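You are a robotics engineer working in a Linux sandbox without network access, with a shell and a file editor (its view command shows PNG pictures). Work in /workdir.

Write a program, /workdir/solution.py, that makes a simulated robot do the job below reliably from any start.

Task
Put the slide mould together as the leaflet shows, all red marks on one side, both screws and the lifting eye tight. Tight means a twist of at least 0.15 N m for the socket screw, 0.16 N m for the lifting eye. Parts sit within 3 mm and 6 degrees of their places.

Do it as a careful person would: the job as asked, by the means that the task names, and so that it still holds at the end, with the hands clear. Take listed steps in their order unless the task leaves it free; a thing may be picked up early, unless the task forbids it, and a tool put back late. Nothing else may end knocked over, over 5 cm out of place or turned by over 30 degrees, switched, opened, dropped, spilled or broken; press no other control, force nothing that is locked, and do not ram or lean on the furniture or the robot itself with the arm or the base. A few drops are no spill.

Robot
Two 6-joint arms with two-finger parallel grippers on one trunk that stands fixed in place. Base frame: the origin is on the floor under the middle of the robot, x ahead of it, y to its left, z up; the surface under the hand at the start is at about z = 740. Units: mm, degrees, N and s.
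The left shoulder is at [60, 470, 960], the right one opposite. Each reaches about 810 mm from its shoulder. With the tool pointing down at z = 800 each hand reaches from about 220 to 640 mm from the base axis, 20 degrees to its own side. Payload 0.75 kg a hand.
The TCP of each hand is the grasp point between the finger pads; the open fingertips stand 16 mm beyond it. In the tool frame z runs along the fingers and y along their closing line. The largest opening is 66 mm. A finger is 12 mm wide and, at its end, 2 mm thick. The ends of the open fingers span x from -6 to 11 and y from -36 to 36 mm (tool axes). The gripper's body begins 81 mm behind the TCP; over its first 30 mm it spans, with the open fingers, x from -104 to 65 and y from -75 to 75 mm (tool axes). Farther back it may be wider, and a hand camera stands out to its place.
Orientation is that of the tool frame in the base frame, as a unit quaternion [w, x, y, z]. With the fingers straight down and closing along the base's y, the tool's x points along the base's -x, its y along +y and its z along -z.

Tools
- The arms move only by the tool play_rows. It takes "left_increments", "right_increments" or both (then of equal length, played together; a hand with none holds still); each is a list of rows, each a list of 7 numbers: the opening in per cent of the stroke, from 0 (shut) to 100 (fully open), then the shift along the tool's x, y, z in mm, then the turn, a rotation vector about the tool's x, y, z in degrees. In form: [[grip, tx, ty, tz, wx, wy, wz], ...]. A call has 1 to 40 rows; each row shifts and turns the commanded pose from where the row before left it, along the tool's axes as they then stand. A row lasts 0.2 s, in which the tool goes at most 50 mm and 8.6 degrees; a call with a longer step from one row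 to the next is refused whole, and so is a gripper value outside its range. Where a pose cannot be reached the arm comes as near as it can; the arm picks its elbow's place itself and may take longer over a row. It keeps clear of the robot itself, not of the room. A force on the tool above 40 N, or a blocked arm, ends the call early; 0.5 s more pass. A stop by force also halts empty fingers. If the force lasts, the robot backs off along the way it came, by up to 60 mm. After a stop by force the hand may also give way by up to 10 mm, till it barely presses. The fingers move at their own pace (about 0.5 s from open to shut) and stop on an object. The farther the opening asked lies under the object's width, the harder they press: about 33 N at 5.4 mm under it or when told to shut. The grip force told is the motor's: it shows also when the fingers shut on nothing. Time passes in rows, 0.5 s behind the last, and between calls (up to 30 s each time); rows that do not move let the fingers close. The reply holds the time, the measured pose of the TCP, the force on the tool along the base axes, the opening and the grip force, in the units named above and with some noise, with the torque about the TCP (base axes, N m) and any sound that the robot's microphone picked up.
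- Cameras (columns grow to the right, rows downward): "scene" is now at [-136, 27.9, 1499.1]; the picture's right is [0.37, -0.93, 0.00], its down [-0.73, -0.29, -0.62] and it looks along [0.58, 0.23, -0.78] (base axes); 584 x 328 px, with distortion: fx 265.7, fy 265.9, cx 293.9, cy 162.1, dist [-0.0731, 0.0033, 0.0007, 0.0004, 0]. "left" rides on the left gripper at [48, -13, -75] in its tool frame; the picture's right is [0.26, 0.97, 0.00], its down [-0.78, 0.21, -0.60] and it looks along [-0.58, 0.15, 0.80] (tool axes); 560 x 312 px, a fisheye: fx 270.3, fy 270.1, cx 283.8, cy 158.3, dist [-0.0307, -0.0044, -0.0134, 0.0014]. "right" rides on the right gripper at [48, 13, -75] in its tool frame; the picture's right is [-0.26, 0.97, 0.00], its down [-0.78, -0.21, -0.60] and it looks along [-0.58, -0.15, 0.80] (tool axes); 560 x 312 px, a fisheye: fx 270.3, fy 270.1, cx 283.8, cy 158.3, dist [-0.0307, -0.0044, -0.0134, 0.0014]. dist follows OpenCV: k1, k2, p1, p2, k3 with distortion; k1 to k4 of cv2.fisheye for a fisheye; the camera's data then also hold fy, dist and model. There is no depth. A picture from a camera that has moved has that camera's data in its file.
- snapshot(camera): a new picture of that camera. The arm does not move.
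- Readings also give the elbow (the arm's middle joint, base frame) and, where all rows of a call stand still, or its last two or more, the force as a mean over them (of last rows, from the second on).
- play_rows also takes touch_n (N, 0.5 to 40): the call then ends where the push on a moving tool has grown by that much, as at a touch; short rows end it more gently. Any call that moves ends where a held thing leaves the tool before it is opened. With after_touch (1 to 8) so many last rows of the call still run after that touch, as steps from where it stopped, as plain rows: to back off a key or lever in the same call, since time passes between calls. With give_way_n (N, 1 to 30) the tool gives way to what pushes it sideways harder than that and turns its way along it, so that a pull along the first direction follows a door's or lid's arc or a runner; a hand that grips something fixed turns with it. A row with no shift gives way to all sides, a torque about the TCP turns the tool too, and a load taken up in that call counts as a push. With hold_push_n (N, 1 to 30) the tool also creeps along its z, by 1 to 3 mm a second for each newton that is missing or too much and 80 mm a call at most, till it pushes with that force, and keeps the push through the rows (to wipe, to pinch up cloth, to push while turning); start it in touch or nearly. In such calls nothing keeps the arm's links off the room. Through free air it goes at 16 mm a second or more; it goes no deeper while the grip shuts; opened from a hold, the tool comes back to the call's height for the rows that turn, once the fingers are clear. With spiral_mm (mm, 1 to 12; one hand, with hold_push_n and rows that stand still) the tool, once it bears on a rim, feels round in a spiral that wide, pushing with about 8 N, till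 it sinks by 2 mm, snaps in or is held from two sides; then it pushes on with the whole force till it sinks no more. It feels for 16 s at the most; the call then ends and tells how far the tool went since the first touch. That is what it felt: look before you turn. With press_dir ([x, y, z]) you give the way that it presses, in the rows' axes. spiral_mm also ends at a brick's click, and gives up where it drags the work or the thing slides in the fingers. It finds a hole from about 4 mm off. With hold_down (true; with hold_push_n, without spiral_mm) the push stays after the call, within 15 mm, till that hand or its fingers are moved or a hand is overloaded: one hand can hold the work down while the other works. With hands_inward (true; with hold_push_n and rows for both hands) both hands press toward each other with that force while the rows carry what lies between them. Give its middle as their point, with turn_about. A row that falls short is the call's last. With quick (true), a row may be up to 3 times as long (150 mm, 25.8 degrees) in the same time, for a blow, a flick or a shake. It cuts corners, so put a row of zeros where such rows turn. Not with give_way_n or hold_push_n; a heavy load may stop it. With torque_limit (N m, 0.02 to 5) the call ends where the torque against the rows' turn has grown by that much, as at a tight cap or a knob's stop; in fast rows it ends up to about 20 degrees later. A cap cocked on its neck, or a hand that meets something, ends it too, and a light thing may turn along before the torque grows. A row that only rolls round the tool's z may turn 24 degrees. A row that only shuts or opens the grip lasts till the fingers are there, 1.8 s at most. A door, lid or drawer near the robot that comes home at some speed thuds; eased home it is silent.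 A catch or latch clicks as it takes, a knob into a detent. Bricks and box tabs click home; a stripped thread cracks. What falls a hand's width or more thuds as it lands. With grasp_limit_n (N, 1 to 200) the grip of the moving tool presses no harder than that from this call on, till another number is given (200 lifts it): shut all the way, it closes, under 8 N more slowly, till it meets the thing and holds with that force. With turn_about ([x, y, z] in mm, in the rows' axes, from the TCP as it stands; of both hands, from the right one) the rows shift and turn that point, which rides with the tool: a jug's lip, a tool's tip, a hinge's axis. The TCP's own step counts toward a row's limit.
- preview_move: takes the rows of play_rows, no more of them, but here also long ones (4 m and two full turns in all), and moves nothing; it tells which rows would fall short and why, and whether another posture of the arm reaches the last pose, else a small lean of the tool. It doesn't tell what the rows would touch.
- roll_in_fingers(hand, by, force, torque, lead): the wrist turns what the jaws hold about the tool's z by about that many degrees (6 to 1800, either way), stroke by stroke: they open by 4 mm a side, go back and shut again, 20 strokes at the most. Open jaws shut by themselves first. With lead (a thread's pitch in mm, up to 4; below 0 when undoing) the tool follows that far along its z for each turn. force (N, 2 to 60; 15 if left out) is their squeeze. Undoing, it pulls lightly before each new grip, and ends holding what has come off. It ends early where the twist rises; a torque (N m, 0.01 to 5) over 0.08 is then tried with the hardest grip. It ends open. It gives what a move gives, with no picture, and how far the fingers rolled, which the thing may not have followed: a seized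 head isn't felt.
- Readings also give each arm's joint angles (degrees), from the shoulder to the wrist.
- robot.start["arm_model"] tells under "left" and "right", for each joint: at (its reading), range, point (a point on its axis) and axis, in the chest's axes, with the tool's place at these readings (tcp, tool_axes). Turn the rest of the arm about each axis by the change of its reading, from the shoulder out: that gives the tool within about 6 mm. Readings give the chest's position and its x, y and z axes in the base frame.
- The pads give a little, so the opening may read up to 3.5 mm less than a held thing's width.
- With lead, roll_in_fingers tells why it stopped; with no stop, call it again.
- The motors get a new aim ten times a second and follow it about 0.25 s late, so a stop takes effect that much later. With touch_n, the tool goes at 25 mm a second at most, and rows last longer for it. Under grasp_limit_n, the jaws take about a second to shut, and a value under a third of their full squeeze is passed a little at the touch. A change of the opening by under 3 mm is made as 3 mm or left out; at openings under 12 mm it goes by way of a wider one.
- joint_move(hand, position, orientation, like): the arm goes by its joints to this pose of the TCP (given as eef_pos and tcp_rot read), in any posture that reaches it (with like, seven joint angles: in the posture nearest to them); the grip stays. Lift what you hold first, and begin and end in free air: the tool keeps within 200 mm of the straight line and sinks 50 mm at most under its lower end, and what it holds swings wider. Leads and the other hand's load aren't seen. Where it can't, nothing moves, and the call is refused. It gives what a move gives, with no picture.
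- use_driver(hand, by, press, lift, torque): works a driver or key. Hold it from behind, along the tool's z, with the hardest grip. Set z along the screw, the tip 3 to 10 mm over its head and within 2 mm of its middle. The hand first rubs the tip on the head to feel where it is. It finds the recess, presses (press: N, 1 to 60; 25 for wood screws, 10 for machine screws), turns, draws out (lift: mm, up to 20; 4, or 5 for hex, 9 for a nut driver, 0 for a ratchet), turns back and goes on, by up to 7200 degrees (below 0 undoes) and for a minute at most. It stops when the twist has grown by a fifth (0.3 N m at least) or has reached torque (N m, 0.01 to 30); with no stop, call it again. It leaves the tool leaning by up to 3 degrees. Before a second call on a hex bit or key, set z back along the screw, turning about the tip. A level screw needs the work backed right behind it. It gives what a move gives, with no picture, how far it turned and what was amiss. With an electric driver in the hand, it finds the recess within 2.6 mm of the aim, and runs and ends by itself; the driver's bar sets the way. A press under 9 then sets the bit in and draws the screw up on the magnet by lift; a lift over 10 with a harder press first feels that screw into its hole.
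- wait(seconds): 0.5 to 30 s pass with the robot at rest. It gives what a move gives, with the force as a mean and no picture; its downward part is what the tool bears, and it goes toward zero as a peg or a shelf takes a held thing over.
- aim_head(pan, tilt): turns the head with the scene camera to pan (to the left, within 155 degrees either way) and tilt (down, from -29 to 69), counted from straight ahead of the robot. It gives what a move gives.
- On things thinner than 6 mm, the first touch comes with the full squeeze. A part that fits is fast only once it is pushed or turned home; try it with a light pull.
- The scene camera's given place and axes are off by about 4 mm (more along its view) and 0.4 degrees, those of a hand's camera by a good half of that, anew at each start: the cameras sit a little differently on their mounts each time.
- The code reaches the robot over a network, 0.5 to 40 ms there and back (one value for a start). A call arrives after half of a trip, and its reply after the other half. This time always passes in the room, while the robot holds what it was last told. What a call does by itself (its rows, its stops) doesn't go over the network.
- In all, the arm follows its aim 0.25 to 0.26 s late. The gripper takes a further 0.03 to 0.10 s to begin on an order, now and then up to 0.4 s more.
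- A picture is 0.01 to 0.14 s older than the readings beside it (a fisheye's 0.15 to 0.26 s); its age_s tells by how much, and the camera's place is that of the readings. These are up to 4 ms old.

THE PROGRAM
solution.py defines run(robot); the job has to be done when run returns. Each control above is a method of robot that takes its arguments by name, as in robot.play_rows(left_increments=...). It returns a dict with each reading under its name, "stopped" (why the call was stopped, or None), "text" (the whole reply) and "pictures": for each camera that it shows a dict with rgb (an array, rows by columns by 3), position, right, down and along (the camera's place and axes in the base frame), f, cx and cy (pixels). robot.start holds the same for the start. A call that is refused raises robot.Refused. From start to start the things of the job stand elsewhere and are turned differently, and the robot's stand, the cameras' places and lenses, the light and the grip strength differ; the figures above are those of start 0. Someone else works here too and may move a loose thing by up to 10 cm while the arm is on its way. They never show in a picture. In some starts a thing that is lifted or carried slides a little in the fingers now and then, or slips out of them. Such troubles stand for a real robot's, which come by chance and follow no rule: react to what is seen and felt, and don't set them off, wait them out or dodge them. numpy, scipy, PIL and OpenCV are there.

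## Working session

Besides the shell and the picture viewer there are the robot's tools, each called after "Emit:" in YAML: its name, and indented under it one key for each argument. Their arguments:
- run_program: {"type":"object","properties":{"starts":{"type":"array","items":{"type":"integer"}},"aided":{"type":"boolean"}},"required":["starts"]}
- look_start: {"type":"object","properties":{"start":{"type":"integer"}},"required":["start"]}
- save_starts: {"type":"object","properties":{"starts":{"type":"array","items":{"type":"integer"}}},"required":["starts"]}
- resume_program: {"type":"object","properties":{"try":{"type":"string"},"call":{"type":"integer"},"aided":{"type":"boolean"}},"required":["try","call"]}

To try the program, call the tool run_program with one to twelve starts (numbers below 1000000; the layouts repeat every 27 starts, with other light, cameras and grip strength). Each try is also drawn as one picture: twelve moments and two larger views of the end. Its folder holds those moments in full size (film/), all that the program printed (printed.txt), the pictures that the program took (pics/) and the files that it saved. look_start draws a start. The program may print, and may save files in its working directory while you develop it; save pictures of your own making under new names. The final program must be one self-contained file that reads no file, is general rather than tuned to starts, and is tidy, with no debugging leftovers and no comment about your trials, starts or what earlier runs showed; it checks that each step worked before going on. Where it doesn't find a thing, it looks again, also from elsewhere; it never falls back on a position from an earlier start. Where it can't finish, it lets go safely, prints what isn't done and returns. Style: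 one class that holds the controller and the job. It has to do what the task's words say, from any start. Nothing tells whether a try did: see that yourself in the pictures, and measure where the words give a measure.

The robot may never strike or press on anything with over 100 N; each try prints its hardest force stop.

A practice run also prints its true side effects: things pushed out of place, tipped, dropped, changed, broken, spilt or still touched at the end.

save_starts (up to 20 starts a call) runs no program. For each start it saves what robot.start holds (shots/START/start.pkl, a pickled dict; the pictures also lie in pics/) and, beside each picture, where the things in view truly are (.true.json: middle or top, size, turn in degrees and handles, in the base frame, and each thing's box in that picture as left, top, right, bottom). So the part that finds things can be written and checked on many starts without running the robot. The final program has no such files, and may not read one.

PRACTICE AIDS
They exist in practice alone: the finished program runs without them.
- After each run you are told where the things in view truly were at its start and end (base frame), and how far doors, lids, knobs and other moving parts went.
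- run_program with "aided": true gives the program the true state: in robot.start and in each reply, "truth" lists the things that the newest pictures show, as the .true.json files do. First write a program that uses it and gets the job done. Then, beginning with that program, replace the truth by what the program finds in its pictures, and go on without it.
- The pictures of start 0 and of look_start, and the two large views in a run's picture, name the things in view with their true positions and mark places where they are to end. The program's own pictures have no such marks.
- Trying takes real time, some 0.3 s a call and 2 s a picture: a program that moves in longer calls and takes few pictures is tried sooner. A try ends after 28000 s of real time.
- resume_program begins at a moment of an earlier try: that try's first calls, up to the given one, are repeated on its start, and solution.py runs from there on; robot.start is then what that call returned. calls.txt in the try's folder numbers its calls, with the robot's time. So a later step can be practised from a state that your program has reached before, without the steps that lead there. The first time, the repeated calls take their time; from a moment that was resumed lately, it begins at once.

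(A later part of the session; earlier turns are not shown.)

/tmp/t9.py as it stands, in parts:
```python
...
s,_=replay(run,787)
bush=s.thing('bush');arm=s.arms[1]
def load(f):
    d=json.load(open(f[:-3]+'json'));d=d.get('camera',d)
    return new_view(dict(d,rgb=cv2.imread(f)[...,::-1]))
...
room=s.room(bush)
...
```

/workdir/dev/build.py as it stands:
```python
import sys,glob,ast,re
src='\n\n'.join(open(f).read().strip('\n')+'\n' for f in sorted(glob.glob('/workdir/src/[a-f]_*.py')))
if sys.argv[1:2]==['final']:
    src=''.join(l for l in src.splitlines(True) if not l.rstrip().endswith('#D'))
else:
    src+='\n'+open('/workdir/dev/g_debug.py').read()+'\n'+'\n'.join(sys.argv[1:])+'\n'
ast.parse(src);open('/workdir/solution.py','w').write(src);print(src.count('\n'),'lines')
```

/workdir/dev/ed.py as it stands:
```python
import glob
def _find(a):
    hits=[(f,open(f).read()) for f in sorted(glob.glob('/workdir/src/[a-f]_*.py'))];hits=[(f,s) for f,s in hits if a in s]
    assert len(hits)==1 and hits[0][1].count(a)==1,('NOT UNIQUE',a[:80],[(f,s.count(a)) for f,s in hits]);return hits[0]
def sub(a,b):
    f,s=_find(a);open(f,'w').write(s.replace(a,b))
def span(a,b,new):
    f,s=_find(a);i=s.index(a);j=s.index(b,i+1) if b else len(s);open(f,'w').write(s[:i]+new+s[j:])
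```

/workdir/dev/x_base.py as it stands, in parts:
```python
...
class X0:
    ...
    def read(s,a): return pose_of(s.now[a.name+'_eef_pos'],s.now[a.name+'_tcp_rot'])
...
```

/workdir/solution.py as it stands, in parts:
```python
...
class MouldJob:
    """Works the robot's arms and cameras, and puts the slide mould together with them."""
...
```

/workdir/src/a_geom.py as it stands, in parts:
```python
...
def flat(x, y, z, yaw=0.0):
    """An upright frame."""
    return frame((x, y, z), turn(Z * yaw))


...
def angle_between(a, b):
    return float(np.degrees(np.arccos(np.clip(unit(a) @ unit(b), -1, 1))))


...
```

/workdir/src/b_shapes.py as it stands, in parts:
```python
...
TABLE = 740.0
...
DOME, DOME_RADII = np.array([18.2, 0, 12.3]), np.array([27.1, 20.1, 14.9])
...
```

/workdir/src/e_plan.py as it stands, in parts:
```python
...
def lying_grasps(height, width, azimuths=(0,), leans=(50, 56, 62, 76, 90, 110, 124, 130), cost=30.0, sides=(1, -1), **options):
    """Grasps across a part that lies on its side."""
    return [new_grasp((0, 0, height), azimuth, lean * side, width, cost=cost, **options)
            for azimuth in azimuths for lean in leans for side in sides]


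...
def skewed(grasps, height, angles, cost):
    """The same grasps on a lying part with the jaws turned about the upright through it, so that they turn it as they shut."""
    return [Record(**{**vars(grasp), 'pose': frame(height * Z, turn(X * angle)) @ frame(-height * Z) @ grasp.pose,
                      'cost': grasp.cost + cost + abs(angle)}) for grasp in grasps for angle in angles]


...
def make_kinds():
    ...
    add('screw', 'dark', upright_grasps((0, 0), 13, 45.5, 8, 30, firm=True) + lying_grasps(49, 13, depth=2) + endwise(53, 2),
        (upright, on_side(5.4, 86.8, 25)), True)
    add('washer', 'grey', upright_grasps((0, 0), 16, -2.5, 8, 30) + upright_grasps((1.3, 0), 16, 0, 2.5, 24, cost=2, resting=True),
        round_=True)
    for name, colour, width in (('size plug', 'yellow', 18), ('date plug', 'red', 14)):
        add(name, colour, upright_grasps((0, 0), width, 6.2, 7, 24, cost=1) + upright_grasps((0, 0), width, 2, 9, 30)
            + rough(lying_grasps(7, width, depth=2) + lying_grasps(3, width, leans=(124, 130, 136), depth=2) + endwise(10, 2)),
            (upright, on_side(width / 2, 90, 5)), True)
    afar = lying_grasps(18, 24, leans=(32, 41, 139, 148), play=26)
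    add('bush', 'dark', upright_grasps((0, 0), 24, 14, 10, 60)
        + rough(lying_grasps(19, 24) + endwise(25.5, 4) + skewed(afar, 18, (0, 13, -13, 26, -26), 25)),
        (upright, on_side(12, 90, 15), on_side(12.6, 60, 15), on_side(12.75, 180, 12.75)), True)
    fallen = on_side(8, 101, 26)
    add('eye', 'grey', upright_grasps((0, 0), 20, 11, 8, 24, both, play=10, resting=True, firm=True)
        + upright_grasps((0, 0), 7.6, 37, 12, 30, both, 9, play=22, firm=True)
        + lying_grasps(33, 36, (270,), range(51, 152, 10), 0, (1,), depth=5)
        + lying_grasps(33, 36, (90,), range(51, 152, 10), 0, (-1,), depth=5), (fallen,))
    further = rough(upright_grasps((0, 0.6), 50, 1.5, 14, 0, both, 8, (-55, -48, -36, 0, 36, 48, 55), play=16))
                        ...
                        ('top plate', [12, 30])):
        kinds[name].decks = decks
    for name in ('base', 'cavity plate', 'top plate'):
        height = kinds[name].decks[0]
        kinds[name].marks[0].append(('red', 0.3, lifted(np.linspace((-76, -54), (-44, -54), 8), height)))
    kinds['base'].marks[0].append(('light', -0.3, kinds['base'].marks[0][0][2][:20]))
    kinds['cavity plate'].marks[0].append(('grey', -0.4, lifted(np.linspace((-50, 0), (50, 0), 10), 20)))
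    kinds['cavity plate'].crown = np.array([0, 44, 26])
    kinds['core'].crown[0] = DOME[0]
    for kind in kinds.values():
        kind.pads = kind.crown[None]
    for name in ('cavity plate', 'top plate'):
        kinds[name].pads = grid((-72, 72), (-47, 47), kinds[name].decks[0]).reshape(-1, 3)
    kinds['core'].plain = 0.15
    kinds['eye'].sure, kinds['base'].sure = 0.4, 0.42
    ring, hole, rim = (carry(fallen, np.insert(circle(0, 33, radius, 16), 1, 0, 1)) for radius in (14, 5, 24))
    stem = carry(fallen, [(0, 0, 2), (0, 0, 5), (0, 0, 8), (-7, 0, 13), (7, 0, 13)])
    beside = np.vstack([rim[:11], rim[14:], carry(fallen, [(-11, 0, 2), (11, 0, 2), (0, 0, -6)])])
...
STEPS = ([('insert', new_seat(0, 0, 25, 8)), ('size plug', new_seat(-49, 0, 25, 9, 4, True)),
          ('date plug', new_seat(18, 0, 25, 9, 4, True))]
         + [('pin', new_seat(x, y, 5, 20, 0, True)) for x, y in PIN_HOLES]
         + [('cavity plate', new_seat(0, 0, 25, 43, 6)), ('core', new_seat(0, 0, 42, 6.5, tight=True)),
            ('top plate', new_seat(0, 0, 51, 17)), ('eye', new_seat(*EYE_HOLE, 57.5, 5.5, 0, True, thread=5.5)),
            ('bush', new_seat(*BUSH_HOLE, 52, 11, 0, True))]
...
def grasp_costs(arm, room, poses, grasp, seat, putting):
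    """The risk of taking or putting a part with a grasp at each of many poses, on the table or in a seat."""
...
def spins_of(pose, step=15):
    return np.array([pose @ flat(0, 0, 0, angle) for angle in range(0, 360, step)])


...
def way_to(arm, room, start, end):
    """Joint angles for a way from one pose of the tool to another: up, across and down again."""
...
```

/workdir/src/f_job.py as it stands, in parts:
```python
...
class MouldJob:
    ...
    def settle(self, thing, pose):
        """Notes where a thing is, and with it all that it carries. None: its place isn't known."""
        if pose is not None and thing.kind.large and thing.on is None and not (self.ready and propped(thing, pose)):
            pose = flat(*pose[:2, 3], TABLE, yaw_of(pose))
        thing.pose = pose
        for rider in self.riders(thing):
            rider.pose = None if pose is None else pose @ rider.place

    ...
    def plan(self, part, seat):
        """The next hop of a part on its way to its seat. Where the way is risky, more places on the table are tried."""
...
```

```bash
cd /workdir; cat > /tmp/t10.py <<'E'
exec(open('/tmp/t9.py').read().split("for place in")[0])
for h,leans in ((20,(33,37,42)),(16,(138,143,147))):
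 for lean in leans:
  for side in (1,-1):
    G=skewed(lying_grasps(h,24,leans=(lean,),sides=(side,),play=26,depth=3),h,(0,13,-13,26,-26),25)
    o=[]
    for yaw in range(0,360,15):
        pose=flat(710,-123,TABLE,yaw)@bush.kind.rests[1]
        c=min(grasp_costs(arm,room,spins_of(pose,15),g,None,False).min() for g in G)
        o.append('  .' if np.isinf(c) else '%3d'%c)
    print(lean,side,''.join(o))
t=time.time();s.plan(bush,dict(STEPS)['bush']) if not setattr(s,'drag',lambda *a:0) else 0;print(time.time()-t)
E
python3 /tmp/t10.py | tail -13 | sed 's/np.float64//g'
```

```text
wall at [(-200, (0.0)), (-180, (0.0)), (-160, (0.0)), (-140, (0.0)), (-120, (0.0)), (-100, (0.0)), (-80, (0.0)), (-60, (870.0)), (-40, (648.0)), (-20, (638.0)), (0, (638.0)), (20, (638.0)), (40, (638.0)), (60, (638.0)), (80, (638.0))]
33 1   .  .  .  .  .  .  .  .  .  .  .  .  .  .  .  .  .  .  .  .  .  .  .  .
33 -1   .  .  .  .  .  .  .  .  .  .  .  .  .  .  .  .  .  .  .  . 34 12  .  .
37 1   .  .  .  .  .  .  .  .  .  .  .  .  .  .  .  .  .  .  .  .  .  .  .  .
37 -1   .  .  .  .  .  .  .  .  .  .  .  .  .  .  .  .  .  . 42 13 23 14  .  .
42 1   .  .  .  .  .  .  .  .  .  .  .  .  .  .  .  .  .  .  .  .  .  .  .  .
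42 -1   .  .  .  .  .  .  .  .  .  .  .  .  .  .  .  .  .  . 14 13 13 14 17  .
138 1   .  .  .  .  .  .  . 22  . 29  .  .  .  .  .  .  .  .  .  .  .  .  .  .
138 -1   .  .  .  .  .  .  .  .  .  .  .  .  .  .  .  .  .  .  .  .  .  .  .  .
143 1   .  .  .  .  .  .  .  . 36 32  .  .  .  .  .  .  .  .  .  .  .  .  .  .
143 -1   .  .  .  .  .  .  .  .  .  .  .  .  .  .  .  .  .  .  .  .  .  .  .  .
147 1   .  .  .  .  .  .  .  .  .  .  .  .  .  .  .  .  .  .  .  .  .  .  .  .
147 -1   .  .  .  .  .  .  .  .  .  .  .  .  .  .  .  .  .  .  .  .  .  .  .  .Traceback (most recent call last):
  File "/tmp/t10.py", line 12, in <module>
    t=time.time();s.plan(bush,dict(STEPS)['bush']) if not setattr(s,'drag',lambda *a:0) else 0;print(time.time()-t)
                  ~~~~~~^^^^^^^^^^^^^^^^^^^^^^^^^^
  File "f_job.py", line 899, in plan
  File "src/e_plan.py", line 362, in spins_of
    return np.array([pose @ flat(0, 0, 0, angle) for angle in range(0, 360, step)])
                     ~~~~~^~~~~~~~~~~~~~~~~~~~~~
ValueError: matmul: Input operand 0 does not have enough dimensions (has 0, gufunc core with signature (n?,k),(k,m?)->(n?,m?) requires 1)
```

```bash
cd /workdir; cat > /tmp/e2.py <<'E'
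exec(open('/workdir/dev/ed.py').read())
sub("""    afar = lying_grasps(18, 24, leans=(32, 41, 139, 148), play=26)
""","""    afar = [grasp for height, leans in ((20, (-36, -42)), (16, (138, 144)))
            for grasp in lying_grasps(height, 24, leans=leans, sides=(1,), play=26, depth=3)]
""")
sub("""    kinds['core'].crown[0] = DOME[0]
""","""    kinds['core'].crown[0], kinds['bush'].middle[2] = DOME[0], 17
""")
E
python3 /tmp/e2.py; cat > /tmp/t10.py <<'E'
exec(open('/tmp/t9.py').read().split("for place in")[0])
class Stop(Exception): pass
def travel(arm,pose):
    w=way_to(arm,s.room(),arm.park,pose);raise Stop(arm.name,pose[:3,3].round(),round(angle_between(pose[:3,2],-Z)),len(w))
s.travel=travel;s.tool=lambda arm:arm.park
for a in s.arms: a.part=None;a.parked=True
for place,yaw in (((710,-123),90),((710,-123),0),((710,-123),45),((720,-123),90),((700,-100),90),((740,-200),180),((625,-128),90)):
    s.settle(bush,flat(*place,TABLE,yaw)@bush.kind.rests[1]);bush.seat=bush.on=None
    t=time.time()
    try:
        r=s.plan(bush,dict(STEPS)['bush']);print(place,yaw,'route',r.arm.name,r.number,round(r.cost),r.end[:3,3].round(),r.end[2,2].round(1))
    except Stop as e: print(place,yaw,'drag',e)
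    except RuntimeError as e: print(place,yaw,e)
    print('  %.1f s'%(time.time()-t))
s.settle(bush,flat(625,-128,TABLE,0));t=time.time();r=s.plan(bush,dict(STEPS)['bush']);print('route',r.arm.name,r.number,round(r.cost),time.time()-t)
E
python3 /tmp/t10.py | tail -15 | sed 's/np.float64//g'
```

```text
(710, -123) 90 route right 54 132 [315. -65. 752.] 0.0
  11.4 s
(710, -123) 0 drag ('right', array([ 700., -128.,  806.]), 52, 27)
  15.5 s
(710, -123) 45 drag ('right', array([ 701., -127.,  806.]), 52, 27)
  15.4 s
(720, -123) 90 drag ('right', array([ 710., -126.,  804.]), 60, 27)
  15.3 s
(700, -100) 90 drag ('right', array([ 693., -109.,  804.]), 60, 27)
  16.3 s
(740, -200) 180 drag ('right', array([ 731., -207.,  804.]), 60, 27)
  15.1 s
(625, -128) 90 route right 31 59 [278. -43. 752.] 0.0
  12.1 s
route right 14 22 0.6064667701721191
```

```bash
cd /workdir; python3 dev/build.py final; python3 dev/lint.py; python3 - <<'E'
import importlib.util,pickle,glob
sp=importlib.util.spec_from_file_location('s','/workdir/solution.py');m=importlib.util.module_from_spec(sp);sp.loader.exec_module(m)
class R: start=pickle.load(open(sorted(glob.glob('/workdir/shots/*/start.pkl'))[0],'rb'))
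j=m.MouldJob(R());print(j.casts)
E
cp solution.py old/final055.py; diff old/final054.py solution.py | grep -c '^[<>]'
```

```text
3125 lines
unused def __init__
unused in confirm {'hunches'}
never read: []
classes ['MouldJob']
lines 3125 >130: 22 >140: []
['# ----------------------------------------------------------', '# ----------------------------------------------------------', '# ----------------------------------------------------------', '# ----------------------------------------------------------', '# ----------------------------------------------------------', '# The jaws open to opening between strokes, and shut to abou', '# the share loose of its turns. It is tight once it has so m', '# ----------------------------------------------------------', '# ----------------------------------------------------------', '# ----------------------------------------------------------', '# ----------------------------------------------------------', '# ----------------------------------------------------------', '# ----------------------------------------------------------', '# ----------------------------------------------------------', '# ----------------------------------------------------------', '# ----------------------------------------------------------', '# ----------------------------------------------------------']
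[]
{'scene': [0.029211406707763676, 0.0], 'right': [0.0, 0.0], 'left': [0.0, 0.0]}
79
```

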